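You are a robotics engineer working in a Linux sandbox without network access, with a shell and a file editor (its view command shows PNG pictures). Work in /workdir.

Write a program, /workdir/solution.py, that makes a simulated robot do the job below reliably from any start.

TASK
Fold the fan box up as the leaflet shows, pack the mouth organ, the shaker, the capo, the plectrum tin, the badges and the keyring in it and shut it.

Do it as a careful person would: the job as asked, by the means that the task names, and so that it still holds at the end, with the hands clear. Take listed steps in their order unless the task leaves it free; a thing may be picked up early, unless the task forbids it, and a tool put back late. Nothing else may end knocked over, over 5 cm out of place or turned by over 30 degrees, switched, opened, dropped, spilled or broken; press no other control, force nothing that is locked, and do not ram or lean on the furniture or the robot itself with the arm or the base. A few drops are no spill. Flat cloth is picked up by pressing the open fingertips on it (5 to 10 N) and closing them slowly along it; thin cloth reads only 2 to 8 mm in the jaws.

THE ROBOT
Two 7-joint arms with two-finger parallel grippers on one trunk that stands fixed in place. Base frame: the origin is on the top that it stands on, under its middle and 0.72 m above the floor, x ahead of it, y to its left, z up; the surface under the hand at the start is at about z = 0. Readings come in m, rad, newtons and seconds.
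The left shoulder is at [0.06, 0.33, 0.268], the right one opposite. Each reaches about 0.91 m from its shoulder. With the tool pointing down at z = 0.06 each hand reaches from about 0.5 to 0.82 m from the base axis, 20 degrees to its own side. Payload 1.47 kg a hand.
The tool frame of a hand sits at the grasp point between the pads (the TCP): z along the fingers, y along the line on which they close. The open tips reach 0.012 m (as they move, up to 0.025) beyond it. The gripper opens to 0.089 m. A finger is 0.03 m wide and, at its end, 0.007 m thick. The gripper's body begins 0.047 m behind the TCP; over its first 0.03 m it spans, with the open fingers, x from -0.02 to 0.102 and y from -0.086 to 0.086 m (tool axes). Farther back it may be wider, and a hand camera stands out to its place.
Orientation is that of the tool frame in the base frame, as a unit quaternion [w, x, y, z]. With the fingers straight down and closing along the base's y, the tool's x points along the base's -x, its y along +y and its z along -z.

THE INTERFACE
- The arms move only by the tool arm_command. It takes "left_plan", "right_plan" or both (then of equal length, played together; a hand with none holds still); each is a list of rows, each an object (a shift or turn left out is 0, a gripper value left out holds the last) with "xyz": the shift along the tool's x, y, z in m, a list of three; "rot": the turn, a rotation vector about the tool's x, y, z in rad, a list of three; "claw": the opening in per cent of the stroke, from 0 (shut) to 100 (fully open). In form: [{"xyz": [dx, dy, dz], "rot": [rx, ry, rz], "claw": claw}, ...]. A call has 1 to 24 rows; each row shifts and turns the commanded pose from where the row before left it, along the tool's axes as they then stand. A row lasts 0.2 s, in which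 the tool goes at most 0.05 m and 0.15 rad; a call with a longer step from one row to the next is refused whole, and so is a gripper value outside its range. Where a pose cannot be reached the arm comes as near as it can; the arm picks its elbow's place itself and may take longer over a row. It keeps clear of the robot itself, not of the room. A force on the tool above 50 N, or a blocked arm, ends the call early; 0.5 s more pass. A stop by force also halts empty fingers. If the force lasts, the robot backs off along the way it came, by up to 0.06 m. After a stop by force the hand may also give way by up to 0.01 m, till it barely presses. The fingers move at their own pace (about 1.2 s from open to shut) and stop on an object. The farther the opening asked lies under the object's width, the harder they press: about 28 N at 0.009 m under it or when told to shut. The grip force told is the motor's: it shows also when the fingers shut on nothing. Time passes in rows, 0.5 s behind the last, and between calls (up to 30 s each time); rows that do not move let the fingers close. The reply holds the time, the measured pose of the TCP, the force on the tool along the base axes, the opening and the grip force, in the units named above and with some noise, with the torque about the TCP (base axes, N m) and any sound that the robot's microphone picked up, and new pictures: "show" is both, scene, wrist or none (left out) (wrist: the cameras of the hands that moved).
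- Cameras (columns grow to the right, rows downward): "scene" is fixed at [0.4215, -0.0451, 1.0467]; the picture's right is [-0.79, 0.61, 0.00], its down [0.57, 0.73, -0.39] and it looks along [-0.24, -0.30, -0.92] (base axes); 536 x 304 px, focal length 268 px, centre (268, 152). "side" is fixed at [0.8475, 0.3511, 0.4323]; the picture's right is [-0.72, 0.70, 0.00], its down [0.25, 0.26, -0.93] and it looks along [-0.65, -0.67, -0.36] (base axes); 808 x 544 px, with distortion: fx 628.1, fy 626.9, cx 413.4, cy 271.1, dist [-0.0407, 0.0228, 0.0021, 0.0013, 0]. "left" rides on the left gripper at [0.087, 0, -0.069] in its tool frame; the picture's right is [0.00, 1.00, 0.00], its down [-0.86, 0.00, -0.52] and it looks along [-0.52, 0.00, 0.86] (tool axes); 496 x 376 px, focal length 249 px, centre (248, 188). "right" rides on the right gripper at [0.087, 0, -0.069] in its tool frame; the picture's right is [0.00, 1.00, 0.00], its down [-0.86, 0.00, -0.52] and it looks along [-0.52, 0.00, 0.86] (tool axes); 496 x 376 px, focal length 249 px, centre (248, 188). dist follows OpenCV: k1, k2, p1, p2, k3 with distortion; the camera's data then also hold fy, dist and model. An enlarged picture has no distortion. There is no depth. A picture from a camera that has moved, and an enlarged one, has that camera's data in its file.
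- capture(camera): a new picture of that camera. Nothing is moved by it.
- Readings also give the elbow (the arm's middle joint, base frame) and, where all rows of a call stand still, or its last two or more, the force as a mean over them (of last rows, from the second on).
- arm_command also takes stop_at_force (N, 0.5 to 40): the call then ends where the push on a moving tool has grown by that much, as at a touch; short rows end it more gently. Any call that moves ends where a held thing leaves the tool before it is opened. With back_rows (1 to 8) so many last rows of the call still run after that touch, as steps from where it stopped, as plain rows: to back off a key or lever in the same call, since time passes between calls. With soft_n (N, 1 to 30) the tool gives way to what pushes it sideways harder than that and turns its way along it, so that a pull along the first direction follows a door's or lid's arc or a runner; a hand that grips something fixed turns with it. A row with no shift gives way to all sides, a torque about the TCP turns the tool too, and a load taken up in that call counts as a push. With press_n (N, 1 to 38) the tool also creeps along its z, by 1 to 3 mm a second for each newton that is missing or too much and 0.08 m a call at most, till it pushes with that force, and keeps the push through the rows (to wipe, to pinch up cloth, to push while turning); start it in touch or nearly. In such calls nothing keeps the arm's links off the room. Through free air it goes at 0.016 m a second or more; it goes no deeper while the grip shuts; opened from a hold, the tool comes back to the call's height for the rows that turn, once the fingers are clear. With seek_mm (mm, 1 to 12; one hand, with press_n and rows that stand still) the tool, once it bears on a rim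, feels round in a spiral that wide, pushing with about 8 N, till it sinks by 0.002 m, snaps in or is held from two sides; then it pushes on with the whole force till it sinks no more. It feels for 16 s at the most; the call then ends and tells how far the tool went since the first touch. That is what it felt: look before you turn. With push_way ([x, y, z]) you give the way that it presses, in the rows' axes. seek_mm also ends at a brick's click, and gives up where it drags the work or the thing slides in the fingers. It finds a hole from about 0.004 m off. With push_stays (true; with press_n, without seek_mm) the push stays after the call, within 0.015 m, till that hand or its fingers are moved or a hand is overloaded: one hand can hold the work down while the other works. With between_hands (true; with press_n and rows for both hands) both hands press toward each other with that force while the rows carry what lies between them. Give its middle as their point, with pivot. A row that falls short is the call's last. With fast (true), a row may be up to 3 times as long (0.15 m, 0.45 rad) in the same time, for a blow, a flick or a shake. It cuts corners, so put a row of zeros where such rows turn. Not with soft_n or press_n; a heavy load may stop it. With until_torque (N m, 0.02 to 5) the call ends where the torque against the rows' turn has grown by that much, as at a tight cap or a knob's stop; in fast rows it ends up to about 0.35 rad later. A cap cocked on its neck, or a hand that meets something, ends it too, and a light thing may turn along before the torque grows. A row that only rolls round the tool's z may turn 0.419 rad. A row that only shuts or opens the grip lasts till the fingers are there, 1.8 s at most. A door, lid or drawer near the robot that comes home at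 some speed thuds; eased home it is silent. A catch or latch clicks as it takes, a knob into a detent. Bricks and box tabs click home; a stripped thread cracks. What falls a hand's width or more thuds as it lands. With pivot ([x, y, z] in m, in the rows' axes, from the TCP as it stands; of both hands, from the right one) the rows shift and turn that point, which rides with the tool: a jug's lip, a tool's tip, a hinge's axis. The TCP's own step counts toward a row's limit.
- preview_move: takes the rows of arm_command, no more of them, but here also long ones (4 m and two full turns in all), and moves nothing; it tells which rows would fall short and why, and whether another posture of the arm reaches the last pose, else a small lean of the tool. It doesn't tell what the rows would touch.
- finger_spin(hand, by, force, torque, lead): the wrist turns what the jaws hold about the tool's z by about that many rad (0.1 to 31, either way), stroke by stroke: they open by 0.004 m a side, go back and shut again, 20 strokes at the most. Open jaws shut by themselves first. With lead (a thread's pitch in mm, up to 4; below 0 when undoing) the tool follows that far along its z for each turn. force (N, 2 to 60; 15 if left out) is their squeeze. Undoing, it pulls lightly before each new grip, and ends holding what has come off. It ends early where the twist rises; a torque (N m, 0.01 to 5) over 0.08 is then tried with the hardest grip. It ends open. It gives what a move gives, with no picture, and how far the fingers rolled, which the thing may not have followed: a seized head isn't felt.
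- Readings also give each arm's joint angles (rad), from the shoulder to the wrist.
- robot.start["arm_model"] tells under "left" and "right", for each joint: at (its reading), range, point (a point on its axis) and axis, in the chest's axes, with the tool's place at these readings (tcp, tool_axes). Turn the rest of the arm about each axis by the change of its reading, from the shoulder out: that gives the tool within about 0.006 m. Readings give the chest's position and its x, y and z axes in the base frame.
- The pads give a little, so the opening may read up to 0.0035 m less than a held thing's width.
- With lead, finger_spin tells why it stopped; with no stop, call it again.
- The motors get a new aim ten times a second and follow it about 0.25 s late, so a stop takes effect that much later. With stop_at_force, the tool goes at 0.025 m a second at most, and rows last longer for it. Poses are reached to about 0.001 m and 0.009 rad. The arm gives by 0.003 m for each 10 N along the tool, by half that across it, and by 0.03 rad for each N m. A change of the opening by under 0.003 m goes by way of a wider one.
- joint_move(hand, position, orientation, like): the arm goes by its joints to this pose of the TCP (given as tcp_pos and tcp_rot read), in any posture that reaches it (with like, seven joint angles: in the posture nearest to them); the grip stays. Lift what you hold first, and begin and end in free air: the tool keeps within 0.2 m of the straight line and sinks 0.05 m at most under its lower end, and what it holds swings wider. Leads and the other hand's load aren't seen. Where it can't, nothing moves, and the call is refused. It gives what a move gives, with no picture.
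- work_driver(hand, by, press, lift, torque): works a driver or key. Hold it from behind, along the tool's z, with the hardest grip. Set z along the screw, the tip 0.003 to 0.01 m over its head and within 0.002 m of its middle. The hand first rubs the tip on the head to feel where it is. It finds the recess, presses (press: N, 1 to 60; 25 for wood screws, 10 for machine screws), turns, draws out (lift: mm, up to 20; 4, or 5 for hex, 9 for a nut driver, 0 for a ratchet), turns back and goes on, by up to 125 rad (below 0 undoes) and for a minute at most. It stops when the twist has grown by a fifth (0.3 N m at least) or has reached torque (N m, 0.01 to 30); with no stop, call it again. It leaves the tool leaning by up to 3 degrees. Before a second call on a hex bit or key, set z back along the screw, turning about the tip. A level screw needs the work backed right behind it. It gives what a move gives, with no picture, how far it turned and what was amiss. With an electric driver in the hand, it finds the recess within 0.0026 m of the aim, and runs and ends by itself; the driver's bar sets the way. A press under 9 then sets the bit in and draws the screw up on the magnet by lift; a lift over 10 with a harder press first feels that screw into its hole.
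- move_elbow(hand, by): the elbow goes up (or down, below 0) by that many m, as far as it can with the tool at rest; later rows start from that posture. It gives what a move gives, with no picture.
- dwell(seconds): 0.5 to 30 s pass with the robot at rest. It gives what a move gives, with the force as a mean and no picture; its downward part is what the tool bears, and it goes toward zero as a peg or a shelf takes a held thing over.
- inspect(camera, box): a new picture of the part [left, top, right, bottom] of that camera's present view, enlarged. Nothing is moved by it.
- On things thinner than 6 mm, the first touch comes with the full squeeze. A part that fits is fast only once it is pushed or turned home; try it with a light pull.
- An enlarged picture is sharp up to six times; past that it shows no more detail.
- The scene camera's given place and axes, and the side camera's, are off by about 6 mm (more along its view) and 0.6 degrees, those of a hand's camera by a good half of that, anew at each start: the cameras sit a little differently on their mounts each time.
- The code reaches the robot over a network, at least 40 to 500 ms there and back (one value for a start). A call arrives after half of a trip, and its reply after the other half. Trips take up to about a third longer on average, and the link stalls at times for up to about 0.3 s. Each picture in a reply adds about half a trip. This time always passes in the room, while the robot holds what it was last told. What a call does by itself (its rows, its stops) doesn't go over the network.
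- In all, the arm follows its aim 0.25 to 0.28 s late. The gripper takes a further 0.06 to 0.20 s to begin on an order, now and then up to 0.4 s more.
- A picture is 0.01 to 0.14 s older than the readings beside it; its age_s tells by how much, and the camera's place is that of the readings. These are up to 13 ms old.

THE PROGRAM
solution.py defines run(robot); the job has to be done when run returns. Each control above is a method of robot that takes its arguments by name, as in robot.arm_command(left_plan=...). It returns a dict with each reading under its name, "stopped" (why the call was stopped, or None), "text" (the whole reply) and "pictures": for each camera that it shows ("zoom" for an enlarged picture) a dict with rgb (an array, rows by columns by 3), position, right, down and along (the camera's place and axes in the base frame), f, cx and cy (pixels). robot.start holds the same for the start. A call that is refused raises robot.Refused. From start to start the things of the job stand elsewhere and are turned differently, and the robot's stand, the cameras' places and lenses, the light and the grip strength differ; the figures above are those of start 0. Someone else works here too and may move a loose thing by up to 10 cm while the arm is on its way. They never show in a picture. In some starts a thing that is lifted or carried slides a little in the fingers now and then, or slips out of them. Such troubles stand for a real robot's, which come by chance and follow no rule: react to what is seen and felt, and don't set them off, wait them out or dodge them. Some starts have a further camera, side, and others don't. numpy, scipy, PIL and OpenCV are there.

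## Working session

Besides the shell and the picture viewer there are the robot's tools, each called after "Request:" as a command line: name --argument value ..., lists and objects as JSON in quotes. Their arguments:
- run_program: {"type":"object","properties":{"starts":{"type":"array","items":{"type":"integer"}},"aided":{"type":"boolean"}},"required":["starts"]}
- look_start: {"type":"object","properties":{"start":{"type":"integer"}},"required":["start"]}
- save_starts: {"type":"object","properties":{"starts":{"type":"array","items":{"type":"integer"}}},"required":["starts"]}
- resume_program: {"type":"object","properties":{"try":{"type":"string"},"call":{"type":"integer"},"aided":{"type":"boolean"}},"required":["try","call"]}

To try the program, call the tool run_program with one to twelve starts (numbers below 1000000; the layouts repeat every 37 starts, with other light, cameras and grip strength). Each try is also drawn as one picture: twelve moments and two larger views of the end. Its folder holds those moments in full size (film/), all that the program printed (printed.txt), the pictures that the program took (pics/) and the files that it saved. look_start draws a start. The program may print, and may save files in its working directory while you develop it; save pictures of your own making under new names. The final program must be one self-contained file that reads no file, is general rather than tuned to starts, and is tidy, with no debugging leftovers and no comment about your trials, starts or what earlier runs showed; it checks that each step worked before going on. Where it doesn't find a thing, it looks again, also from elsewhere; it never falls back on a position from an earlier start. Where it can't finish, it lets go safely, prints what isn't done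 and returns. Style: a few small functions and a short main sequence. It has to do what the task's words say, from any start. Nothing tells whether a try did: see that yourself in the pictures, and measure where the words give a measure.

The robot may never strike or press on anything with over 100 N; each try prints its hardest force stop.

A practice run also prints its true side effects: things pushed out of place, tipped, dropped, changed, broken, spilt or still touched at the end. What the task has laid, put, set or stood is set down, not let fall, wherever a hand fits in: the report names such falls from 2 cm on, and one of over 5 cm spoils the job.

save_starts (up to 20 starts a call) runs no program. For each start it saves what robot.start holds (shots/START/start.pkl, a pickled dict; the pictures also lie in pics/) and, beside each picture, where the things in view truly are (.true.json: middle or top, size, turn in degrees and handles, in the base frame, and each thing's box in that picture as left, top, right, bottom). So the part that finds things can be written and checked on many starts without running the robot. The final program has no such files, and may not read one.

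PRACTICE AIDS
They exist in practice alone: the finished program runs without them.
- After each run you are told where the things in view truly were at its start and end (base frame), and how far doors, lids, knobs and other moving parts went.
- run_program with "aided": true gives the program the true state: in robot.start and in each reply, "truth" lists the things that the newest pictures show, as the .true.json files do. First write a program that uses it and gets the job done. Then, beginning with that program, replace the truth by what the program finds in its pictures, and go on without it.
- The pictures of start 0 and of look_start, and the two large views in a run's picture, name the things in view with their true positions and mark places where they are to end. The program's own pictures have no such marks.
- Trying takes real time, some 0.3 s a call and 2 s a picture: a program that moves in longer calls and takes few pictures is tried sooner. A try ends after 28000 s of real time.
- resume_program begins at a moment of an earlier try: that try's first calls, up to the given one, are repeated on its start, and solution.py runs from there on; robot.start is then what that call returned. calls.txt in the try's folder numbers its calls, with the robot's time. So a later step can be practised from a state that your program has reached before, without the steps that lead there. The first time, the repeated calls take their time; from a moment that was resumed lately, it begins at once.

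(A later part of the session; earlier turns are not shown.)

```bash
cd /workdir; ls; wc -l dev/*.py; grep -c TROUBLE runs/065_start*/log.txt; grep TROUBLE runs/065_start*/log.txt | cut -c1-220
```

```text
__pycache__
build.sh
dev
final.py
keep
last.sh
mk.sh
montage.py
pics
pk.sh
runs
shots
show.sh
solution.py
sq.sh
start0
tab.py
tab2.py
    53 dev/aid.py
   227 dev/bench.py
   118 dev/card.py
   445 dev/core.py
   125 dev/desk.py
    22 dev/e1.py
    32 dev/e10.py
    49 dev/e11.py
    21 dev/e12.py
     6 dev/e13.py
    14 dev/e14.py
    21 dev/e15.py
     7 dev/e16.py
    10 dev/e17.py
    20 dev/e18.py
    16 dev/e19.py
    26 dev/e2.py
    21 dev/e20.py
    19 dev/e21.py
    27 dev/e22.py
    12 dev/e23.py
    30 dev/e24.py
    14 dev/e25.py
     3 dev/e26.py
    29 dev/e3.py
    36 dev/e30.py
    27 dev/e4.py
    25 dev/e5.py
    20 dev/e6.py
    23 dev/e7.py
    12 dev/e8.py
    12 dev/e9.py
   280 dev/fold.py
   215 dev/lib0.py
    88 dev/main.py
    40 dev/mkresume.py
   161 dev/pack.py
    18 dev/peek.py
   149 dev/see.py
    13 dev/seqall.py
    58 dev/shut.py
    14 dev/t_feas.py
    13 dev/t_guard.py
    26 dev/t_item.py
    25 dev/t_look.py
    30 dev/t_map.py
    13 dev/t_map2.py
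    10 dev/t_out.py
    13 dev/t_out2.py
     7 dev/t_p2.py
    23 dev/t_reach.py
    18 dev/t_rect.py
    35 dev/t_see.py
    39 dev/t_seq.py
    20 dev/t_set.py
    20 dev/t_state.py
    77 dev/trace.py
  2927 total
runs/065_start1/log.txt:1
runs/065_start10/log.txt:11
runs/065_start11/log.txt:1
runs/065_start13/log.txt:3
runs/065_start14/log.txt:0
runs/065_start18/log.txt:0
runs/065_start19/log.txt:0
runs/065_start2/log.txt:0
runs/065_start3/log.txt:2
runs/065_start5/log.txt:2
runs/065_start7/log.txt:10
runs/065_start9/log.txt:0
runs/065_start1/log.txt:t1094 n608 TROUBLE the fingers missed the capo
runs/065_start10/log.txt:t2011 n789 TROUBLE the right hand was stopped (fell short)
runs/065_start10/log.txt:t2017 n791 TROUBLE the left arm finds no way
runs/065_start10/log.txt:t2154 n829 TROUBLE the left hand was stopped (stopped in row 24 (left hand): the held thing left the tool; the commanded pose is now the measured one)
runs/065_start10/log.txt:t2237 n858 TROUBLE the mouth organ is not to be seen
runs/065_start10/log.txt:t2326 n886 TROUBLE the mouth organ is not to be seen
runs/065_start10/log.txt:t2414 n914 TROUBLE the mouth organ is not to be seen
runs/065_start10/log.txt:t2503 n942 TROUBLE the mouth organ is not to be seen
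runs/065_start10/log.txt:t2592 n970 TROUBLE the mouth organ is not to be seen
runs/065_start10/log.txt:t2681 n998 TROUBLE the mouth organ is not to be seen
runs/065_start10/log.txt:t2767 n1026 TROUBLE the mouth organ is not to be seen
runs/065_start10/log.txt:t2776 n1030 TROUBLE the mouth organ is not to be seen
runs/065_start11/log.txt:t1188 n618 TROUBLE the right hand was stopped (stopped in row 8 (right hand): the held thing left the tool; the commanded pose is now the measured one)
runs/065_start13/log.txt:t1181 n610 TROUBLE the box has been moved
runs/065_start13/log.txt:t1231 n632 TROUBLE the box has been moved
runs/065_start13/log.txt:t1401 n702 TROUBLE the fingers missed the shaker
runs/065_start3/log.txt:t1479 n697 TROUBLE the fingers missed the badges
runs/065_start3/log.txt:t1525 n716 TROUBLE the fingers missed the badges
runs/065_start5/log.txt:t1246 n634 TROUBLE the left hand was stopped (stopped in row 11 (left hand): the held thing left the tool; the commanded pose is now the measured one)
runs/065_start5/log.txt:t1344 n677 TROUBLE the right hand was stopped (stopped in row 7 (right hand): the held thing left the tool; the commanded pose is now the measured one)
runs/065_start7/log.txt:t1032 n549 TROUBLE there is no place at which the arms have room for the back wall
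runs/065_start7/log.txt:t1064 n555 TROUBLE there is no place at which the arms have room for the back wall
runs/065_start7/log.txt:t1098 n561 TROUBLE there is no place at which the arms have room for the back wall
runs/065_start7/log.txt:t1135 n567 TROUBLE there is no place at which the arms have room for the back wall
runs/065_start7/log.txt:t1165 n573 TROUBLE there is no place at which the arms have room for the back wall
runs/065_start7/log.txt:t1192 n579 TROUBLE there is no place at which the arms have room for the back wall
runs/065_start7/log.txt:t1218 n585 TROUBLE there is no place at which the arms have room for the back wall
runs/065_start7/log.txt:t1248 n591 TROUBLE there is no place at which the arms have room for the back wall
runs/065_start7/log.txt:t1276 n597 TROUBLE there is no place at which the arms have room for the back wall
runs/065_start7/log.txt:t1298 n599 TROUBLE there is no place at which the arms have room for the back wall
```

```bash
cd /workdir; cat dev/core.py dev/card.py
```

```text
"""Folds the fan box as its leaflet shows, packs the six gifts in it and shuts it.

The hand cameras fit a jointed model of the box to its edges before and after every step. One hand holds
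the card down while the other folds, and the box is slid to where both arms have room for the next step.
"""
import re
from collections import namedtuple
from contextlib import contextmanager, suppress
from functools import partial
from itertools import product

import cv2
import numpy as np
from scipy.optimize import least_squares
from scipy.spatial.distance import cdist
from scipy.spatial.transform import Rotation

HANDS = ('left', 'right')
X, Y, Z = np.eye(3)
OPEN = 0.0888
Pose = namedtuple('Pose', 'p R o')


class Trouble(Exception):
    """A step that could not be done."""


# ---------------------------------------------------------------- geometry

def unit(v):
    return np.asarray(v, float) / np.linalg.norm(v)


def turn(axis, degrees):
    return Rotation.from_rotvec(unit(axis) * np.radians(degrees)).as_matrix()


def rotvec(R):
    return Rotation.from_matrix(R).as_rotvec()


def sin(degrees):
    return np.sin(np.radians(degrees))


def cos(degrees):
    return np.cos(np.radians(degrees))


def down(camera_side, lean_to=X, lean=0):
    """Fingers down, the hand camera on the given side, the hand leaning toward lean_to."""
    R = np.column_stack([unit(camera_side), np.cross(-Z, unit(camera_side)), -Z])
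    return turn(np.cross(Z, lean_to), lean) @ R


def tip(o):
    """How far the fingertips reach beyond the TCP at opening o."""
    return np.sqrt(0.055 ** 2 - (o / 2 - 0.009) ** 2) - 0.02974


def tips_at(point, R, o=0.0, pad=None):
    """The pose with the lowest fingertip corner at the point's height. The middle between the
    tips lies over the point or, with pad, the gripping edge of the finger on that side."""
    side = 0 if pad is None else np.sign(R[:, 1] @ pad)
    p = point - R @ [0, side * o / 2, tip(o)]
    p[2] = point[2] - (R[2, 2] * tip(o) - abs(R[2, 0]) * 0.014 - abs(R[2, 1]) * (o / 2 + 0.006))
    return Pose(p, R, o)


def lower_tip(pose):
    return pose.p + pose.R @ [0, -np.sign(pose.R[2, 1]) * pose.o / 2, tip(pose.o)]


def tilt(pose):
    return 1 + pose.R[2, 2]


def moved(pose, by):
    return pose._replace(p=pose.p + by)


def lifted(pose, z=0.15):
    """The pose drawn back along the fingers to a height at which the hand travels."""
    return pose._replace(p=pose.p + pose.R[:, 2] * max(0, z - pose.p[2]) / pose.R[2, 2])


class Frame:
    """A place and a turn on the desk."""

    def __init__(self, x, y, yaw):
        self.c, self.yaw, self.R = np.array([x, y, 0.0]), yaw, turn(Z, yaw)

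    def point(self, p):
        return np.asarray(p) @ self.R.T + self.c

    def local(self, p):
        return (np.asarray(p) - self.c) @ self.R

    def pose(self, pose):
        return Pose(self.point(pose.p), self.R @ pose.R, pose.o)

    def toward(self, goal, count):
        """Frames on the way from this one to the goal, both included."""
        turned = (goal.yaw - self.yaw + 180) % 360 - 180
        return [Frame(*(self.c + (goal.c - self.c) * t)[:2], self.yaw + turned * t) for t in np.linspace(0, 1, count)]


# ---------------------------------------------------------------- arm model

class ArmModel:
    """Kinematics of one arm and balls that enclose it, for many postures at once."""

    def __init__(self, start, hand):
        model, chest = start['arm_model'][hand], np.array(start['chest position'])
        self.q0, (self.low, self.high) = np.array(model['at']), np.array(model['range']).T
        self.points, self.axes = np.array(model['point']) + chest, np.array([unit(a) for a in model['axis']])
        self.tcp, self.R0 = np.array(model['tcp']) + chest, np.array(model['tool_axes']).T
        self.cross = np.array([np.cross(a, np.eye(3)).T for a in self.axes])
        self.foot = self.points[0] * [1, 1, 0]

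    def forward(self, q):
        R, t = np.tile(np.eye(3), (len(q), 1, 1)), np.zeros((len(q), 3))
        points, axes = [], []
        for point, axis, K, a in zip(self.points, self.axes, self.cross, (q - self.q0).T[:, :, None, None]):
            points.append(R @ point + t)
            axes.append(R @ axis)
            R = R @ (np.eye(3) + np.sin(a) * K + (1 - np.cos(a)) * (K @ K))
            t = points[-1] - R @ point
        return R @ self.tcp + t, R @ self.R0, np.stack(points, 1), np.stack(axes, 1)

    def natural(self, p, R):
        """Elbow-up postures near the given poses, from which to solve."""
        wrist = p - 0.2 * R[:, :, 2] - self.foot
        q = np.tile([0, 0.2, 0, 2.0, 0, 0.9, 0], (len(p), 1))
        q[:, 0] = np.sign(self.axes[0, 2]) * np.arctan2(wrist[:, 1], wrist[:, 0])
        _, now, _, axes = self.forward(q)
        d = now.transpose(0, 2, 1) @ R
        q[:, 6] = np.arctan2(d[:, 1, 0] - d[:, 0, 1], d[:, 0, 0] + d[:, 1, 1]) * np.sign(axes[0, 6] @ now[0, :, 2])
        return np.clip(q, self.low, self.high)

    def solve(self, p, R, q, rounds):
        """Postures for the poses, and how much room each has to its limits (below 0: not reached)."""
        for _ in range(rounds):
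            x, now, points, axes = self.forward(q)
            d = R @ now.transpose(0, 2, 1)
            w = (d - d.transpose(0, 2, 1))[:, [2, 0, 1], [1, 2, 0]]
            twice_sin = np.linalg.norm(w, axis=1) + 1e-12
            error = np.hstack([p - x, 0.3 * w * (np.arctan2(twice_sin, np.trace(d, 0, 1, 2) - 1) / twice_sin)[:, None]])
            size = np.linalg.norm(error, axis=1, keepdims=True)
            J = np.concatenate([np.cross(axes, x[:, None] - points), 0.3 * axes], 2)
            JJ = J.transpose(0, 2, 1) @ J
            step = J @ np.linalg.solve(JJ + 1e-4 * np.eye(6), (error * np.minimum(1, 0.15 / (size + 1e-9)))[..., None])
            q = np.clip(q + step[..., 0], self.low, self.high)
        to_limit = np.minimum(q - self.low, self.high - q).min(1)
        room = np.minimum(0.2 * (to_limit - 0.04), np.sqrt(np.linalg.eigvalsh(JJ)[:, 0].clip(0)) - 0.025)
        return q, np.where(size[:, 0] < 0.001, room, -0.02 - size[:, 0])

    def balls(self, q, o):
        """Centres and radii; those of the hand come first."""
        x, R, points, _ = self.forward(q)
        local = np.tile(HAND[:, :3], (len(q), 1, 1))
        local[:, :4, 1] += np.outer(o, [0.5, -0.5, 0.37, -0.37])
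        shoulder, elbow, wrist = points[:, 1], points[:, 3], points[:, 5]
        arm = [wrist + (elbow - wrist) * t for t in (0, 0.25, 0.5, 0.75, 1)]
        arm += [elbow + (shoulder - elbow) * t for t in (0.33, 0.67)]
        centres = np.concatenate([x[:, None] + local @ R.transpose(0, 2, 1), np.stack(arm, 1)], 1)
        return centres, np.r_[HAND[:, 3], 0.07, 0.065, 0.06, 0.07, 0.085, 0.08, 0.08]

    def column(self, shoulder):
        return np.array([[*self.foot[:2], z, r] for z, r in ((0.02, 0.065), (0.08, 0.06), (0.14, 0.06), (0.2, 0.07), (0.27, shoulder))])


HAND = np.array([[0, 0.005, 0, 0.018], [0, -0.005, 0, 0.018], [0, 0.03, -0.05, 0.025], [0, -0.03, -0.05, 0.025],
                 [0, 0.022, -0.08, 0.035], [0, -0.022, -0.08, 0.035], [0.087, 0, -0.069, 0.026], [-0.045, 0, -0.1, 0.026],
                 [0, 0, -0.125, 0.048], [0, 0, -0.17, 0.047], [0, 0, -0.215, 0.048], [0, 0, -0.26, 0.052]])
MAST = np.array([[0, 0, 0.03, 0.06], [0, 0, 0.08, 0.055], [0.05, 0, 0.11, 0.035]]
                + [[0.03 - 0.2 * (z - 0.12), 0, z, 0.028] for z in np.arange(0.15, 0.8, 0.04)])


def gap(centres, radii, others, other_radii):
    """The least distance between the others and each set of balls (the last axis but one of centres)."""
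    d = (cdist(centres.reshape(-1, 3), others.reshape(-1, 3)) - other_radii).min(1)
    return (d.reshape(centres.shape[:-1]) - radii).min(-1)


Plan = namedtuple('Plan', 'hand index q room')
DETOURS = np.array(sorted(([a, b, 0, c, 0, 0, 0] for a in (0, -0.3, 0.3, -0.7, 0.7) for b in (0, -0.3, -0.7) for c in (0, -0.4, 0.4)),
                          key=np.linalg.norm))


class Planner:
    """Chooses among ways of doing a move the one that leaves the arms most room."""

    def __init__(self, start):
        self.arms = {hand: ArmModel(start, hand) for hand in HANDS}
        self.things = np.zeros((0, 4))

    @staticmethod
    def worth(room):
        """The first millimetres of room count most; beyond a finger's width, more counts little."""
        return 3 * np.minimum(room, 0.012) + np.minimum(room, 0.035) + 0.02 * room

    def clearance(self, hand, q, o):
        """How far the arm in these postures stays from the robot's fixed parts and from things; also its balls."""
        arm, n = self.arms[hand], len(HAND) + 1
        fixed, own = np.vstack([MAST, self.arms[other_hand(hand)].column(0.133), self.things]), arm.column(0.095)
        centres, radii = arm.balls(q, o)
        return np.minimum(gap(centres, radii, fixed[:, :3], fixed[:, 3]), gap(centres[:, :n], radii[:n], own[:, :3], own[:, 3])), centres, radii

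    def rate(self, hand, paths):
        """For equally long lists of poses: first postures, room, and the balls along each."""
        arm, count = self.arms[hand], len(paths[0])
        p, R, o = (np.array(v) for v in zip(*(pose for path in paths for pose in path)))
        first, _ = arm.solve(p[::count], R[::count], arm.natural(p[::count], R[::count]), 12)
        q, room = arm.solve(p, R, np.repeat(first, count, 0), 10)
        clear, centres, radii = self.clearance(hand, q, o)
        return first, np.minimum(room, clear).reshape(-1, count).min(1), centres.reshape(len(paths), count, -1, 3), radii

    def alone(self, paths, costs=0.0, hands=HANDS):
        best = []
        for hand in hands:
            q, room, _, _ = self.rate(hand, paths)
            score = self.worth(room) - costs
            best.append((score.max(), Plan(hand, score.argmax(), q[score.argmax()], room[score.argmax()])))
        return max(best, key=lambda b: b[0])[1]

    def together(self, work, hold, costs=0.0, shared=1):
        """The best working path for one hand with a holding path for the other; costs[work, hold].
        The holding hand is in the last shared poses of its path during the work. Stretched arms give way
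        under load, so a long reach counts as little room."""
        best, costs = [], costs + np.zeros((len(work), len(hold)))
        for hand in HANDS:
            (qw, room_w, balls_w, radii), (qh, room_h, balls_h, _) = self.rate(hand, work), self.rate(other_hand(hand), hold)
            reach_w, reach_h = (np.linalg.norm(balls[:, -1, 0, :2] - self.arms[h].foot[:2], axis=1)
                                for balls, h in ((balls_w, hand), (balls_h, other_hand(hand))))
            room = np.minimum.outer(np.minimum(room_w, 0.32 - reach_w / 2), np.minimum(room_h, 0.32 - reach_h / 2))
            for i in np.flatnonzero(room.max(1) > 0):
                j = (room[i] > 0) & (costs[i] < 1)
                between = gap(balls_h[j, -shared:], radii, balls_w[i], np.tile(radii, balls_w.shape[1]))
                room[i, j] = np.minimum(room[i, j], between.min(1))
            room[costs >= 1] = -1
            score = self.worth(room) - costs
            i, j = np.unravel_index(score.argmax(), score.shape)
            best.append((score[i, j], Plan(hand, i, qw[i], room[i, j]), Plan(other_hand(hand), j, qh[j], room[i, j])))
        return max(best, key=lambda b: b[0])[1:]


def other_hand(hand):
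    return HANDS[hand == 'left']


# ---------------------------------------------------------------- moving

class Arms:
    """Moves the hands through poses in the base frame and keeps the newest readings."""

    def __init__(self, robot):
        self.robot, self.reading, self.planner = robot, robot.start, Planner(robot.start)
        self.aim = {hand: self.pose(hand) for hand in HANDS}
        self.height, self.parked, self.heard = 0.15, set(), []

    def call(self, control, **arguments):
        try:
            reply = getattr(self.robot, control)(**arguments)
        except self.robot.Refused as refusal:
            raise Trouble('%s was refused (%s)' % (control, refusal))
        if 'left_tcp_pos' in reply:
            self.reading = reply
        self.heard += re.findall(r'\w+', ' '.join(re.findall(r'heard: (.*)', reply['text'])))
        return reply

    def pose(self, hand):
        w, x, y, z = self.reading[hand + '_tcp_rot']
        return Pose(np.array(self.reading[hand + '_tcp_pos']), Rotation.from_quat([x, y, z, w]).as_matrix(),
                    self.reading[hand + '_opening'])

    def force(self, hand):
        return np.array(self.reading.get(hand + '_mean force', self.reading[hand + '_wrist_force']))

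    def joints(self, hand):
        return np.array(self.reading[hand + '_joint angles'])

    def balls(self, hand):
        centres, radii = self.planner.arms[hand].balls(self.joints(hand)[None], [self.pose(hand).o])
        return np.c_[centres[0], radii]

    def to_shoulder(self, hand):
        return unit((self.planner.arms[hand].foot - self.aim[hand].p) * [1, 1, 0])

    def rows(self, hand, poses, step, rest):
        rows, ends, now = [], [], self.aim[hand]
        for pose in poses:
            w = rotvec(now.R.T @ pose.R)
            n = max(1, int(np.ceil(max(np.linalg.norm(pose.p - now.p) / step, np.linalg.norm(w) / 0.13) - 1e-6)))
            part, shift = Rotation.from_rotvec(w / n).as_matrix(), (pose.p - now.p) / n
            for _ in range(n):
                rows.append({'xyz': (now.R.T @ shift).tolist(), 'rot': (w / n).tolist()})
                if pose.o is not None and pose.o != now.o:
                    rows[-1]['claw'] = float(np.clip(100 * pose.o / OPEN, 0, 100))
                now = Pose(now.p + shift, now.R @ part, now.o if pose.o is None else pose.o)
                ends.append(now)
        return rows + [{'xyz': [0, 0, 0]}] * rest, ends + [now] * rest

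    def move(self, hand, poses, step=0.03, rest=0, carrying=False, **options):
        """Goes through the poses; returns why it stopped early, if it did."""
        self.parked.discard(hand)
        other, (rows, ends) = other_hand(hand), self.rows(hand, [poses] if isinstance(poses, Pose) else poses, step, rest)
        while rows:
            holding = self.force(other)[2]
            reply = self.call('arm_command', **{hand + '_plan': rows[:24]}, **options)
            self.aim[hand], why = ends[:24][-1], reply['stopped']
            if not why and 'short by' not in reply['text']:
                rows, ends = rows[24:], ends[24:]
                continue
            self.aim[hand] = self.pose(hand)._replace(o=None)
            if carrying or 'left the tool' not in (why or ''):
                return why or 'fell short'
            if holding > 8 and self.force(other)[2] < 4:
                self.hold_again(other)
            row = re.search(r'row (\d+)', why)
            rows, ends = self.rows(hand, ends[int(row.group(1)) - 1 if row else len(ends[:24]) - 1:], step, 0)

    def hold_again(self, hand):
        """A stop makes both hands give way; this takes one back to where it pressed."""
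        pressing, self.aim[hand] = self.aim[hand], self.pose(hand)._replace(o=self.aim[hand].o)
        self.go(hand, pressing, step=0.0025, rest=1)

    def go(self, hand, poses, **options):
        """A move that has to reach its end."""
        why = self.move(hand, poses, **options)
        if why:
            raise Trouble('the %s hand was stopped (%s)' % (hand, why))

    def shift(self, hand, by, **options):
        self.go(hand, moved(self.aim[hand], by), **options)

    def lower(self, hand, pose):
        """Comes down to the pose, feeling for anything that may be in the way."""
        self.go(hand, lifted(pose, self.height - 0.04))
        self.go(hand, pose, stop_at_force=8)

    def settle(self, hand, pose):
        """Goes to a pose in free air and takes up the small error with which it is reached."""
        self.go(hand, pose, rest=3)
        self.aim[hand] = self.pose(hand)._replace(o=self.aim[hand].o)

    def follow(self, hand, poses, along):
        """Goes from pose to pose and makes up for how far the arm gives in the direction along."""
        lag = 0.0
        for pose in poses:
            self.go(hand, moved(pose, lag * along), step=0.01, rest=2)
            lag = np.clip(lag + along @ (pose.p - self.pose(hand).p), -0.012, 0.012)
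            if np.linalg.norm(self.force(hand)) > 28:
                raise Trouble('the card jams under the %s hand' % hand)

    def press(self, hand, pose, push):
        """Sets the fingertips down at the pose and leaves them pushing with the force push."""
        self.settle(hand, lifted(pose, pose.p[2] + 0.008))
        idle, give = self.force(hand), pose.R @ np.diag([0.0002, 0.0002, 0.0003]) @ pose.R.T
        self.go(hand, [pose, moved(pose, give @ push - self.to_shoulder(hand) * push[2] * 0.0001)], step=0.0025, rest=2)
        for _ in range(10):
            missing = push + self.force(hand) - idle
            if np.linalg.norm(missing) < 2.5 - 0.08 * push[2]:
                return
            self.shift(hand, np.clip(give @ missing, -0.005, 0.005), step=0.0025, rest=2)
        raise Trouble('the %s hand finds no hold on the card' % hand)

    def grip(self, hand, o):
        self.call('arm_command', **{hand + '_plan': [{'claw': float(np.clip(100 * o / OPEN, 0, 100))}]})
        self.aim[hand] = self.aim[hand]._replace(o=o)
        return self.reading[hand + '_opening']

    def shut(self, hand):
        if self.grip(hand, 0) > 0.002:
            raise Trouble('the %s hand has caught the card' % hand)

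    @contextmanager
    def pinching(self, hand, release):
        """Holds the card between the fingers and lets go again, come what may."""
        try:
            if self.grip(hand, 0) < 0.0012:
                raise Trouble('the %s hand missed the card' % hand)
            yield
        finally:
            self.grip(hand, release)

    def rise(self, hand):
        """Lets go and draws the hand back along its fingers, or else straight up, to the height of travel."""
        if self.reading[hand + '_finger_force'] > 5 and self.pose(hand).o > 0.002:
            self.grip(hand, self.pose(hand).o + 0.012)
        if self.aim[hand].p[2] < self.height - 0.012 and self.move(hand, lifted(self.aim[hand], self.height), step=0.04):
            self.move(hand, moved(self.aim[hand], max(0, self.height - self.aim[hand].p[2]) * Z))

    def route(self, hand, q):
        """Postures through which the arm gets to q, above the box and clear of the other arm; none if there is no way."""
        arm, now, other = self.planner.arms[hand], self.joints(hand), self.balls(other_hand(hand))
        vias = np.clip((now + q) / 2 + DETOURS, arm.low, arm.high)
        ways = np.vstack([np.linspace(now, vias, 12), np.linspace(vias, q, 12)]).reshape(-1, 7)
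        clear, centres, radii = self.planner.clearance(hand, ways, np.full(len(ways), self.pose(hand).o))
        over_box = (centres[..., 2] - radii)[:, :len(HAND)].min(1) - self.height + 0.07
        gaps = np.array([gap(centres, radii, other[:, :3], other[:, 3]), clear + 0.01, over_box]).reshape(3, -1, len(vias))
        needed = np.minimum(gaps[:, [0, -1], :1].min(1) - 0.003, 0.015)
        for k in np.flatnonzero((gaps.min(1) > needed).all(0)):
            return [vias[k], q] if k else [q]
        return []

    def swing(self, hand, pose, q):
        """By the joints, through free air, to the pose in the posture q."""
        route = self.route(hand, q)
        if not route:
            raise Trouble('the %s arm finds no way' % hand)
        self.parked.discard(hand)
        for like in route:
            p, R = pose[:2] if like is q else (v[0] for v in self.planner.arms[hand].forward(like[None])[:2])
            x, y, z, w = Rotation.from_matrix(R).as_quat().tolist()
            why = self.call('joint_move', hand=hand, position=p.tolist(), orientation=[w, x, y, z], like=like.tolist())['stopped']
            self.aim[hand] = self.pose(hand)._replace(o=None) if why else Pose(p, R, self.aim[hand].o)
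            if why:
                raise Trouble('the %s hand was stopped (%s)' % (hand, why))

    def park(self, hand):
        if hand not in self.parked:
            side = 1 if hand == 'left' else -1
            arm, p = self.planner.arms[hand], np.array([[0.33, side * 0.48, 0.36]])
            R = down(turn(Z, side * 27) @ X)[None]
            like, _ = arm.solve(p, R, arm.natural(p, R), 14)
            self.rise(hand)
            like[0, 6] = self.joints(hand)[6].clip(-2.8, 2.8)
            self.swing(hand, Pose(p[0], arm.forward(like)[1][0], None), like[0])
            self.parked.add(hand)

    def travel(self, hand, pose, q, other_holds=False):
        """Brings the hand to a pose in free air, in a posture like q and with the pose's opening."""
        (q,), _ = self.planner.arms[hand].solve(pose.p[None], pose.R[None], q[None], 4)
        other = self.balls(other_hand(hand))
        self.rise(hand)
        taken = gap(*self.planner.arms[hand].balls(q[None], [OPEN]), other[:, :3], other[:, 3]) < 0.015
        if not other_holds and (taken or not self.route(hand, q)):
            self.park(other_hand(hand))
        self.swing(hand, pose, q)
        if pose.o is not None and pose.o != self.aim[hand].o:
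            self.grip(hand, pose.o)

    def over(self, plan, pose, other_holds=False):
        self.travel(plan.hand, lifted(pose, self.height), plan.q, other_holds)


# ---------------------------------------------------------------- the box

CARD = 0.003
Panel = namedtuple('Panel', 'parent hinge out corners')


def blank():
    """The panels of the flat box; x runs to its right and y from the floor to the lid."""
    def panel(parent, corners):
        corners = np.c_[np.array(corners), np.zeros(len(corners))]
        out = unit(np.cross(Z, corners[-1] - corners[0]))
        return Panel(parent, (corners[0] + corners[-1]) / 2, out * np.sign(out @ (corners[1] - corners[0])), corners)

    def strip(parent, near, far, half, far_half=None):
        return panel(parent, [(half, near), (far_half or half, far), (-(far_half or half), far), (-half, near)])
    panels = {'floor': strip(None, -0.0915, 0.0915, 0.0965), 'front wall': strip('floor', -0.0915, -0.1425, 0.0965),
              'rim': strip('front wall', -0.1425, -0.149, 0.092), 'inner wall': strip('rim', -0.149, -0.197, 0.092),
              'back wall': strip('floor', 0.0915, 0.1425, 0.0965), 'lid': strip('back wall', 0.1425, 0.3156, 0.0925),
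              'flap': strip('lid', 0.3156, 0.358, 0.087, 0.076)}
    side = np.array([(0.0965, -0.088), (0.1475, -0.088), (0.1475, 0.088), (0.0965, 0.088)])
    ear = np.array([(0.145, 0.088), (0.145, 0.126), (0.1355, 0.1465), (0.0995, 0.1465), (0.0995, 0.088)])
    wing = np.array([(0.0925, 0.1495), (0.113, 0.16), (0.124, 0.175), (0.135, 0.196), (0.135, 0.292), (0.0925, 0.3085)])
    for name, sx in (('right', 1), ('left', -1)):
        panels[name + ' side'] = panel('floor', side * (sx, 1))
        panels[name + ' front ear'] = panel(name + ' side', ear * (sx, -1))
        panels[name + ' back ear'] = panel(name + ' side', ear * (sx, 1))
        panels[name + ' wing'] = panel('lid', wing * (sx, 1))
    return panels


def borders(corners):
    """The two ends and the outward normal of each edge of a convex panel."""
    ends = np.roll(corners, -1, 0)
    normals = np.array([unit(np.cross(Z, d)) for d in ends - corners])
    return corners, ends, normals * np.sign(np.sum(normals * (corners - corners.mean(0)), 1))[:, None]


def edge_marks(spacing=0.008):
    """Points along the edges of all flat panels, the outward normals there, and their panels' numbers."""
    marks = [(a + (b - a) * t, normal, k) for k, edges in enumerate(BORDERS) for a, b, normal in zip(*edges)
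             for count in [int(np.linalg.norm(b - a) / spacing)] for t in (np.arange(count) + 0.5) / max(count, 1)]
    return [np.array(column) for column in zip(*marks)]


def face_marks(spacing=0.015):
    """Points all over the flat panels, and their panels' numbers."""
    points = grid(np.arange(-0.141, 0.15, spacing), np.arange(-0.19, 0.36, spacing)).reshape(-1, 3)
    panel, index = np.nonzero([on_panel(points, k) for k in range(len(PANELS))])
    return points[index], panel


def on_panel(points, k):
    corners, _, normals = BORDERS[k]
    return (points @ normals.T < np.sum(corners * normals, 1)).all(-1)


def hangs_on(name, others):
    return name is not None and (name in others or hangs_on(PANELS[name].parent, others))


def grid(xs, ys, z=0.0):
    return np.stack(np.broadcast_arrays(xs[:, None], ys[None], z), -1)


PANELS = blank()
NAMES = list(PANELS)
BORDERS = [borders(panel.corners) for panel in PANELS.values()]
EDGES, NORMALS, EDGE_PANEL = edge_marks()
ON_CREASE = np.any([on_panel(EDGES + 0.001 * NORMALS, k) for k in range(len(PANELS))], 0)
FACES, FACE_PANEL = face_marks()
LOCKED = {'front wall': 90, 'rim': 85, 'inner wall': 95, 'right side': 90, 'left side': 90, 'right front ear': 90, 'left front ear': 90}


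class Box(Frame):
    """Where the box stands, and by how many degrees each panel is folded."""

    def __init__(self, x, y, yaw, angles=None):
        super().__init__(x, y, yaw)
        self.angles = angles or dict.fromkeys(NAMES, 0.0)
        creases = Rotation.from_rotvec([np.cross(p.out, Z) * np.radians(self.angles[n]) for n, p in PANELS.items()])
        placed = {None: (self.R, self.c + Z * CARD / 2)}
        for (name, panel), crease in zip(PANELS.items(), creases.as_matrix()):
            R, t = placed[panel.parent]
            placed[name] = R @ crease, t + R @ (panel.hinge - crease @ panel.hinge)
        self.turns, self.shifts = (np.array(v) for v in zip(*(placed[name] for name in NAMES)))

    def __getitem__(self, name):
        return self.angles[name]

    def rolled(self):
        """Whether the front wall stands, as it does only with the inner wall rolled over the ears."""
        return self['front wall'] > 82

    def at(self, frame):
        return Box(*frame.c[:2], frame.yaw, self.angles)

    def folded(self, angles):
        return Box(*self.c[:2], self.yaw, {**self.angles, **angles})

    def placed(self, points, panels):
        """Where points of the flat blank have come to."""
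        return np.einsum('nij,nj->ni', self.turns[panels], points) + self.shifts[panels]

    def points(self):
        return np.vstack([self.placed(FACES, FACE_PANEL), self.placed(EDGES, EDGE_PANEL)])

    def face_hit(self, eye, rays):
        """The number of the panel whose face each ray meets first; -1 for a cut edge or no card."""
        first, depth = np.full(len(rays), -1), np.full(len(rays), np.inf)
        for k, (R, t) in enumerate(zip(self.turns, self.shifts)):
            start, along = (eye - t) @ R, rays @ R
            for side, result in ((1, k), (-1, -1)):
                s = (side * np.sign(start[2]) * CARD / 2 - start[2]) / (along[:, 2] + 1e-12)
                hit = on_panel(start + s[:, None] * along, k) & (s > 0) & (s < depth)
                first[hit], depth[hit] = result, s[hit]
        return first
```

```bash
cd /workdir; cat dev/see.py dev/desk.py
```

```text
# ---------------------------------------------------------------- seeing the box

CELL = 0.005
DESK = grid(np.arange(-0.25, 0.75, CELL), np.arange(-0.9, 0.9, CELL))
Lens = namedtuple('Lens', 'mount cast')


class View:
    """A hand camera's picture. Colours are logarithms, so that their differences hold in shadow."""

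    def __init__(self, picture, lens, balls):
        self.picture, self.lens = picture, lens
        self.f, self.centre = picture['f'], np.array([picture['cx'], picture['cy']]) - 0.5
        self.colour = np.log(picture['rgb'].astype(np.float32) + 4)
        self.teal = np.clip(self.colour[..., 1] - self.colour[..., 0], -0.15, 0.45) / 0.6
        height, width = self.teal.shape
        rays = self.rays(grid(np.arange(0, height, 4), np.arange(0, width, 4))[..., 1::-1])
        offsets = balls[:, :3] - self.camera()[0]
        tangent = np.sum(offsets ** 2, 1) - balls[:, 3] ** 2
        hidden = (rays @ offsets[tangent > 0].T > np.sqrt(tangent[tangent > 0])).any(-1)
        hidden[-5:] = True
        self.clear = cv2.resize((~hidden).astype(np.float32), (width, height))

    def camera(self):
        """Its place and axes, corrected by the shift and the turn found for its mount."""
        axes = np.array([self.picture[name] for name in ('right', 'down', 'along')])
        return self.picture['position'] + self.lens.mount[:3] @ axes, Rotation.from_rotvec(self.lens.mount[3:]).as_matrix() @ axes

    def project(self, points):
        eye, axes = self.camera()
        local = (points - eye) @ axes.T
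        return self.centre + self.f * local[..., :2] / np.maximum(local[..., 2:], 1e-3)

    def rays(self, pixels):
        rays = np.concatenate([(pixels - self.centre) / self.f, np.ones_like(pixels[..., :1])], -1) @ self.camera()[1]
        return rays / np.linalg.norm(rays, axis=-1, keepdims=True)

    def sees(self, pixels):
        return sample(self.clear, pixels) > 0.99


def sample(image, pixels):
    """The image at rows of pixels; zero outside it."""
    return cv2.remap(image, np.clip(pixels, -9, 9999).astype(np.float32), None, cv2.INTER_LINEAR)


def seen_edges(view, box, reach):
    """The edge marks at which the view ought to show teal ending, and where within reach pixels it does.
    Gives the marks, their panels, their pixels and normals in the picture, the offsets and the contrasts."""
    eye, _ = view.camera()
    facing = np.sign(np.sum((eye - box.shifts) * box.turns[:, :, 2], 1))
    marks = EDGES + np.outer(facing[EDGE_PANEL], Z) * CARD / 2
    pixels, along, out = (view.project(box.placed(marks + d, EDGE_PANEL)) for d in (0, 0.001 * np.cross(Z, NORMALS), 0.001 * NORMALS))
    normals = (along - pixels)[:, ::-1] * (1, -1)
    normals *= (np.sign(np.sum(normals * (out - pixels), 1)) / (np.linalg.norm(normals, axis=1) + 1e-9))[:, None]
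    inside, outside = box.face_hit(eye, view.rays(np.vstack([pixels - 1.5 * normals, pixels + (1 + 3 * ON_CREASE[:, None]) * normals]))).reshape(2, -1)
    steps = np.arange(-reach - 1, reach + 1.1, 0.5)
    lines = pixels[:, None] + steps[:, None] * normals[:, None]
    use = (inside == EDGE_PANEL) & (outside < 0) & view.sees(lines).all(1)
    profile = sample(view.teal, lines)[use]
    drop = profile[:, :-4] - profile[:, 4:]
    best = (drop * (1 - 0.3 * abs(steps[2:-2]) / reach)).argmax(1)
    near = (abs(np.arange(drop.shape[1]) - best[:, None]) <= 2) * drop.clip(0) ** 2 + 1e-9
    return marks[use], EDGE_PANEL[use], pixels[use], normals[use], near @ steps[2:-2] / near.sum(1), drop.max(1)


def support(views, box):
    """How well the pictures bear out the edges and the faces of this box."""
    score = 0.0
    for view in views:
        *_, offsets, contrasts = seen_edges(view, box, 3)
        score += np.sum(np.clip(contrasts / 0.4, 0, 1) * (1 - (offsets / 4) ** 2) - 0.4)
        pixels = grid(np.arange(5, view.teal.shape[1], 10), np.arange(5, view.teal.shape[0], 10)).reshape(1, -1, 3)[..., :2]
        covered = (box.face_hit(view.camera()[0], view.rays(pixels[0])) >= 0) & view.sees(pixels)[0]
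        score += 0.5 * np.sum(np.sign(sample(view.teal, pixels)[0, covered] - 0.25))
    return score


def agreement(views, box, reach=3):
    """The share of the box's edges that the views show where they belong."""
    contrasts = np.concatenate([seen_edges(view, box, reach)[-1] for view in views])
    return (np.sum(contrasts > 0.2) + 5) / (len(contrasts) + 10)


def fit(views, box, creases=(), mounts=(), reaches=(8, 4, 2, 2), without=()):
    """Adjusts the box's place, the named creases and the given camera mounts to the edges in the views."""
    first = np.r_[box.c[:2], box.yaw, [box[name] for name in creases], np.ravel(mounts)]
    spread = np.r_[0.01, 0.01, 3, [8] * len(creases), ([0.002] * 3 + [0.003] * 3) * len(mounts)]

    def unpack(change):
        values = first + change * spread
        for mount, value in zip(mounts, values[3 + len(creases):].reshape(-1, 6)):
            mount[:] = value
        return Box(*values[:3], {**box.angles, **{name: max(angle, -90 if 'ear' in name else -2) for name, angle in zip(creases, values[3:])}})

    def errors(change, found):
        now = unpack(change)
        return np.concatenate([change] + [
            (np.sum((view.project(now.placed(marks, panels)) - pixels) * normals, 1) - offsets)[(contrasts > 0.2) & trusted[panels]]
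            for view, (marks, panels, pixels, normals, offsets, contrasts) in zip(views, found)])
    change, trusted = np.zeros(len(first)), np.array([not hangs_on(name, without) for name in NAMES])
    for reach in reaches:
        found = [seen_edges(view, unpack(change), reach) for view in views]
        change = least_squares(errors, change, args=(found,), loss='cauchy', f_scale=reach / 3, max_nfev=8).x
    return unpack(change)


def search(views, box, reach, turns):
    """The place within reach, and the turn, at which the box covers teal and its outline borders on something else."""
    local, best = box.at(Frame(0, 0, 0)), []
    shifts = grid(*[np.linspace(-reach, reach, 21)] * 2).reshape(-1, 1, 3)
    faces, ring = local.placed(FACES, FACE_PANEL)[::2], local.placed(EDGES + 0.012 * NORMALS, EDGE_PANEL)[::2]
    open_ring = [ring[box.face_hit(view.camera()[0], box.point(ring) - view.camera()[0]) < 0] for view in views]
    for yaw in box.yaw + np.asarray(turns):
        frame, score = Frame(*box.c[:2], yaw), 0
        for view, around in zip(views, open_ring):
            for points, weight in ((faces, 1), (around, -1)):
                pixels = view.project(frame.point(points) + shifts)
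                score = score + weight * np.sum(view.sees(pixels) * (sample(view.teal, pixels) - 0.25), 1)
        best.append((score.max(), Frame(*(box.c + shifts[score.argmax(), 0])[:2], yaw)))
    return box.at(max(best, key=lambda b: b[0])[1])


def find_box(views, box):
    """The box, folded as given, wherever the views show most teal."""
    teal = sum(view.sees(pixels) & (sample(view.teal, pixels) > 0.3) for view in views for pixels in [view.project(DESK)])
    i, j = np.unravel_index(cv2.blur((teal > 0).astype(np.float32), (50, 50)).argmax(), teal.shape)
    box = search(views, box.at(Frame(*DESK[i, j, :2], 0)), 0.16, range(0, 360, 8))
    return fit(views, search(views, box, 0.02, range(-6, 7, 2)), reaches=(12, 6, 3))


def find_folds(views, box, choices):
    """From each list of choices the folds that fit the views best; then all are adjusted together."""
    box = fit(views, box, reaches=(16, 8, 4), without=[name for options in choices for name in options[0]])
    for options in choices:
        likely = sorted((box.folded(option) for option in [{}] + options), key=partial(support, views))[-3:]
        box = max((fit(views, one, list(options[0]), reaches=(8, 4, 2)) for one in likely), key=partial(support, views))
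    fixed = LOCKED if box.rolled() else {}
    return fit(views, box.folded(fixed), [name for name in NAMES if abs(box[name]) > 3 and name not in fixed], reaches=(4, 2, 2))


def angles(name, first, last, step=6):
    return [{name: angle} for angle in range(first, last + 1, step)]


def crossed(some, others):
    return [{**one, **other} for one in some for other in others]


# ---------------------------------------------------------------- seeing the desk and the things on it

WOOD, GREY = np.array([0.27, -0.43]), np.array([0.06, -0.08])
Item = namedtuple('Item', 'name size corner chroma slot')
ITEMS = [Item('mouth organ', (0.104, 0.03, 0.022), 0.001, (1.05, -0.25), (-0.057, 0.028, 90)),
         Item('shaker', (0.07, 0.034, 0.02), 0.005, (0.37, -0.48), (-0.002, -0.037, 90)),
         Item('capo', (0.074, 0.032, 0.017), 0.001, (0.16, -0.17), (-0.007, 0.043, 90)),
         Item('plectrum tin', (0.06, 0.035, 0.016), 0.005, (0.28, -1.15), (0.052, -0.04, 90)),
         Item('badges', (0.048, 0.048, 0.018), 0.024, (0.67, -0.85), (0.05, 0.036, 0)),
         Item('keyring', (0.046, 0.038, 0.019), 0.001, (0.14, -0.19), (-0.055, -0.052, 90))]
BOARD = (0.25, 0.21, 0.008)


def chroma(colour):
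    return colour[..., ::2] - colour[..., 1:2]


def colour_cast(views, box):
    """How the wood round the flat blank looks to a camera, against how it looks in plain light."""
    ring = box.placed(EDGES + 0.02 * NORMALS, EDGE_PANEL)[None]
    return np.median(np.vstack([chroma(sample(view.colour, pixels))[view.sees(pixels) & (sample(view.teal, pixels) < 0)]
                                for view in views for pixels in [view.project(ring)]]), 0) - WOOD


def edge_turns(image):
    """For each pixel, the way its edge runs, as cosine and sine of twice the angle; weak edges count less."""
    dx, dy = (np.atleast_3d(cv2.Sobel(image, cv2.CV_32F, *order)) / 8 for order in ((1, 0), (0, 1)))
    return np.stack([(dx * dx - dy * dy).sum(2), (2 * dx * dy).sum(2)], 2) / ((dx * dx + dy * dy).sum(2, keepdims=True) + 0.005)


def rectangle(size, corner, yaw, steps):
    """How deep the points of a square grid lie in a rectangle with round corners."""
    beyond = abs(grid(steps, steps) @ turn(Z, yaw))[..., :2] - np.array(size[:2]) / 2 + corner
    return corner - np.linalg.norm(beyond.clip(0), axis=2) - beyond.max(2).clip(None, 0)


def mean_under(image, stencil):
    weight = np.linalg.norm(np.atleast_3d(stencil), axis=2).sum()
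    return cv2.matchTemplate(image.astype(np.float32), (stencil / weight).astype(np.float32), cv2.TM_CCORR)


def best_match(scores, points):
    """The highest of the scores, which are given for each turn, and the frame at which it is reached."""
    yaw = max(scores, key=lambda yaw: scores[yaw].max())
    i, j = np.add(np.unravel_index(scores[yaw].argmax(), scores[yaw].shape), (len(points) - len(scores[yaw])) // 2)
    return scores[yaw].max(), Frame(*points[i, j, :2], yaw)


def find_item(view, item, near, reach, bottom, cell=0.0015):
    """How well, and where within reach of the point near, the item's outline and colour fit the view best."""
    k = int(np.hypot(*item.size[:2]) / 2 / cell) + 3
    inner, outer = (np.arange(-n, n + 1) * cell for n in (k, k + int(reach / cell)))
    points = grid(near[0] + outer, near[1] + outer, bottom + item.size[2])
    pixels = view.project(points)
    colour, clear, tint = sample(view.colour, pixels), view.sees(pixels), item.chroma - GREY
    seen = chroma(cv2.blur(colour, (2, 2))) - view.lens.cast - GREY
    off = seen - np.clip(seen @ tint / (tint @ tint), 0.6, 1.4)[..., None] * tint
    edges, alike = edge_turns(colour) * clear[..., None], np.exp(-np.sum(off ** 2, 2) / (0.022 + 0.03 * tint @ tint)) * clear
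    scores = {}
    for yaw in range(0, 180 if item.size[0] > item.size[1] else 1, 3):
        depth = rectangle(item.size, item.corner, yaw, inner) / cell
        rim = edge_turns(depth.astype(np.float32)) * np.exp(-2.2 * depth ** 2)[..., None]
        scores[yaw] = mean_under(edges, rim) * (0.25 + 0.75 * mean_under(alike, abs(depth - 3) < 1.7))
    return best_match(scores, points)


def find_board(wood, other):
    """A patch of the board's size with wood all round it."""
    depths = {yaw: rectangle(BOARD, 0, yaw, np.arange(-36, 37) * CELL) for yaw in range(0, 180, 3)}
    score, board = best_match({yaw: mean_under(other, depth > 0) * mean_under(wood, abs(depth + 0.012) < 0.008)
                               for yaw, depth in depths.items()}, DESK)
    if score < 0.4:
        raise Trouble('the board with the gifts is not to be seen')
    return board


def signed_distance(mask):
    """How deep each cell lies in the mask; below zero outside it."""
    inside, outside = (cv2.distanceTransform(m.astype(np.uint8), cv2.DIST_L2, 5) for m in (mask, ~mask))
    return CELL * (np.minimum(inside, 200) - np.minimum(outside, 200))


def patches(mask, narrowest, area):
    """The outlines, in cells, of the mask's larger parts."""
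    solid = cv2.morphologyEx(mask.astype(np.uint8), cv2.MORPH_OPEN, np.ones([round(narrowest / CELL)] * 2, np.uint8))
    return [c for c in cv2.findContours(solid, cv2.RETR_EXTERNAL, cv2.CHAIN_APPROX_NONE)[0] if cv2.contourArea(c) * CELL ** 2 > area]


def filled(outlines):
    return cv2.drawContours(np.zeros(DESK.shape[:2], np.uint8), outlines, -1, 1, cv2.FILLED) > 0


class Desk:
    """How deep each spot lies in the desk's top, in the gift board, and in the board or a standing leaflet."""

    def __init__(self, views, box):
        seen, light = np.zeros(DESK.shape[:2], bool), np.zeros(DESK.shape[:2])
        for view in views:
            pixels = view.project(DESK)
            colour = sample(cv2.blur(view.colour, (3, 3)), pixels)
            wood = np.linalg.norm(chroma(colour) - view.lens.cast - WOOD, axis=2) < 0.15
            seen |= view.sees(pixels)
            light = np.maximum(light, view.sees(pixels) * wood * np.exp(colour[..., 1]))
        lit = filled(patches(light > 0.45 * np.percentile(light[light > 0], 75), 0.025, 0.03))
        rows, columns = (np.flatnonzero(lit.sum(axis) * CELL > 0.08) for axis in (1, 0))
        top = np.zeros_like(lit)
        top[rows[0]:rows[-1] + 1, columns[0]:columns[-1] + 1] = True
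        other = seen & (light == 0) & (cdist(DESK.reshape(-1, 3), box.points()[::2]).min(1).reshape(seen.shape) > 0.02)
        board = find_board(light > 0, other)
        self.top, self.middle_of_board = signed_distance(top), board.c
        self.board = signed_distance((abs(board.local(DESK)) < np.array(BOARD) / 2).all(2))
        sheets = filled([cv2.convexHull(c) for c in patches(other & (self.top > 0.015) & (self.board < -0.03), 0.02, 0.008)])
        self.taken = np.maximum(self.board, signed_distance(sheets))
        feet = [DESK[i, j] for outline in patches(sheets, CELL, 0) for j, i in outline[::6, 0]]
        self.sheet_balls = np.array([[x + z / 2, y, z, 0.02] for x, y, _ in feet if 0.1 < x < 0.62
                                     for z in np.arange(0.02, 0.28, 0.04)]).reshape(-1, 4)
        self.board_balls = np.array([[*p, 0.033] for p in DESK[::7, ::7][self.board[::7, ::7] > 0.01]])

    @staticmethod
    def depth(field, points):
        """How deep the points lie in the top, the board or what is taken."""
        cells = np.round((np.asarray(points) - DESK[0, 0])[..., :2] / CELL).astype(int).clip(0, np.array(field.shape) - 1)
        return field[cells[..., 0], cells[..., 1]]
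```

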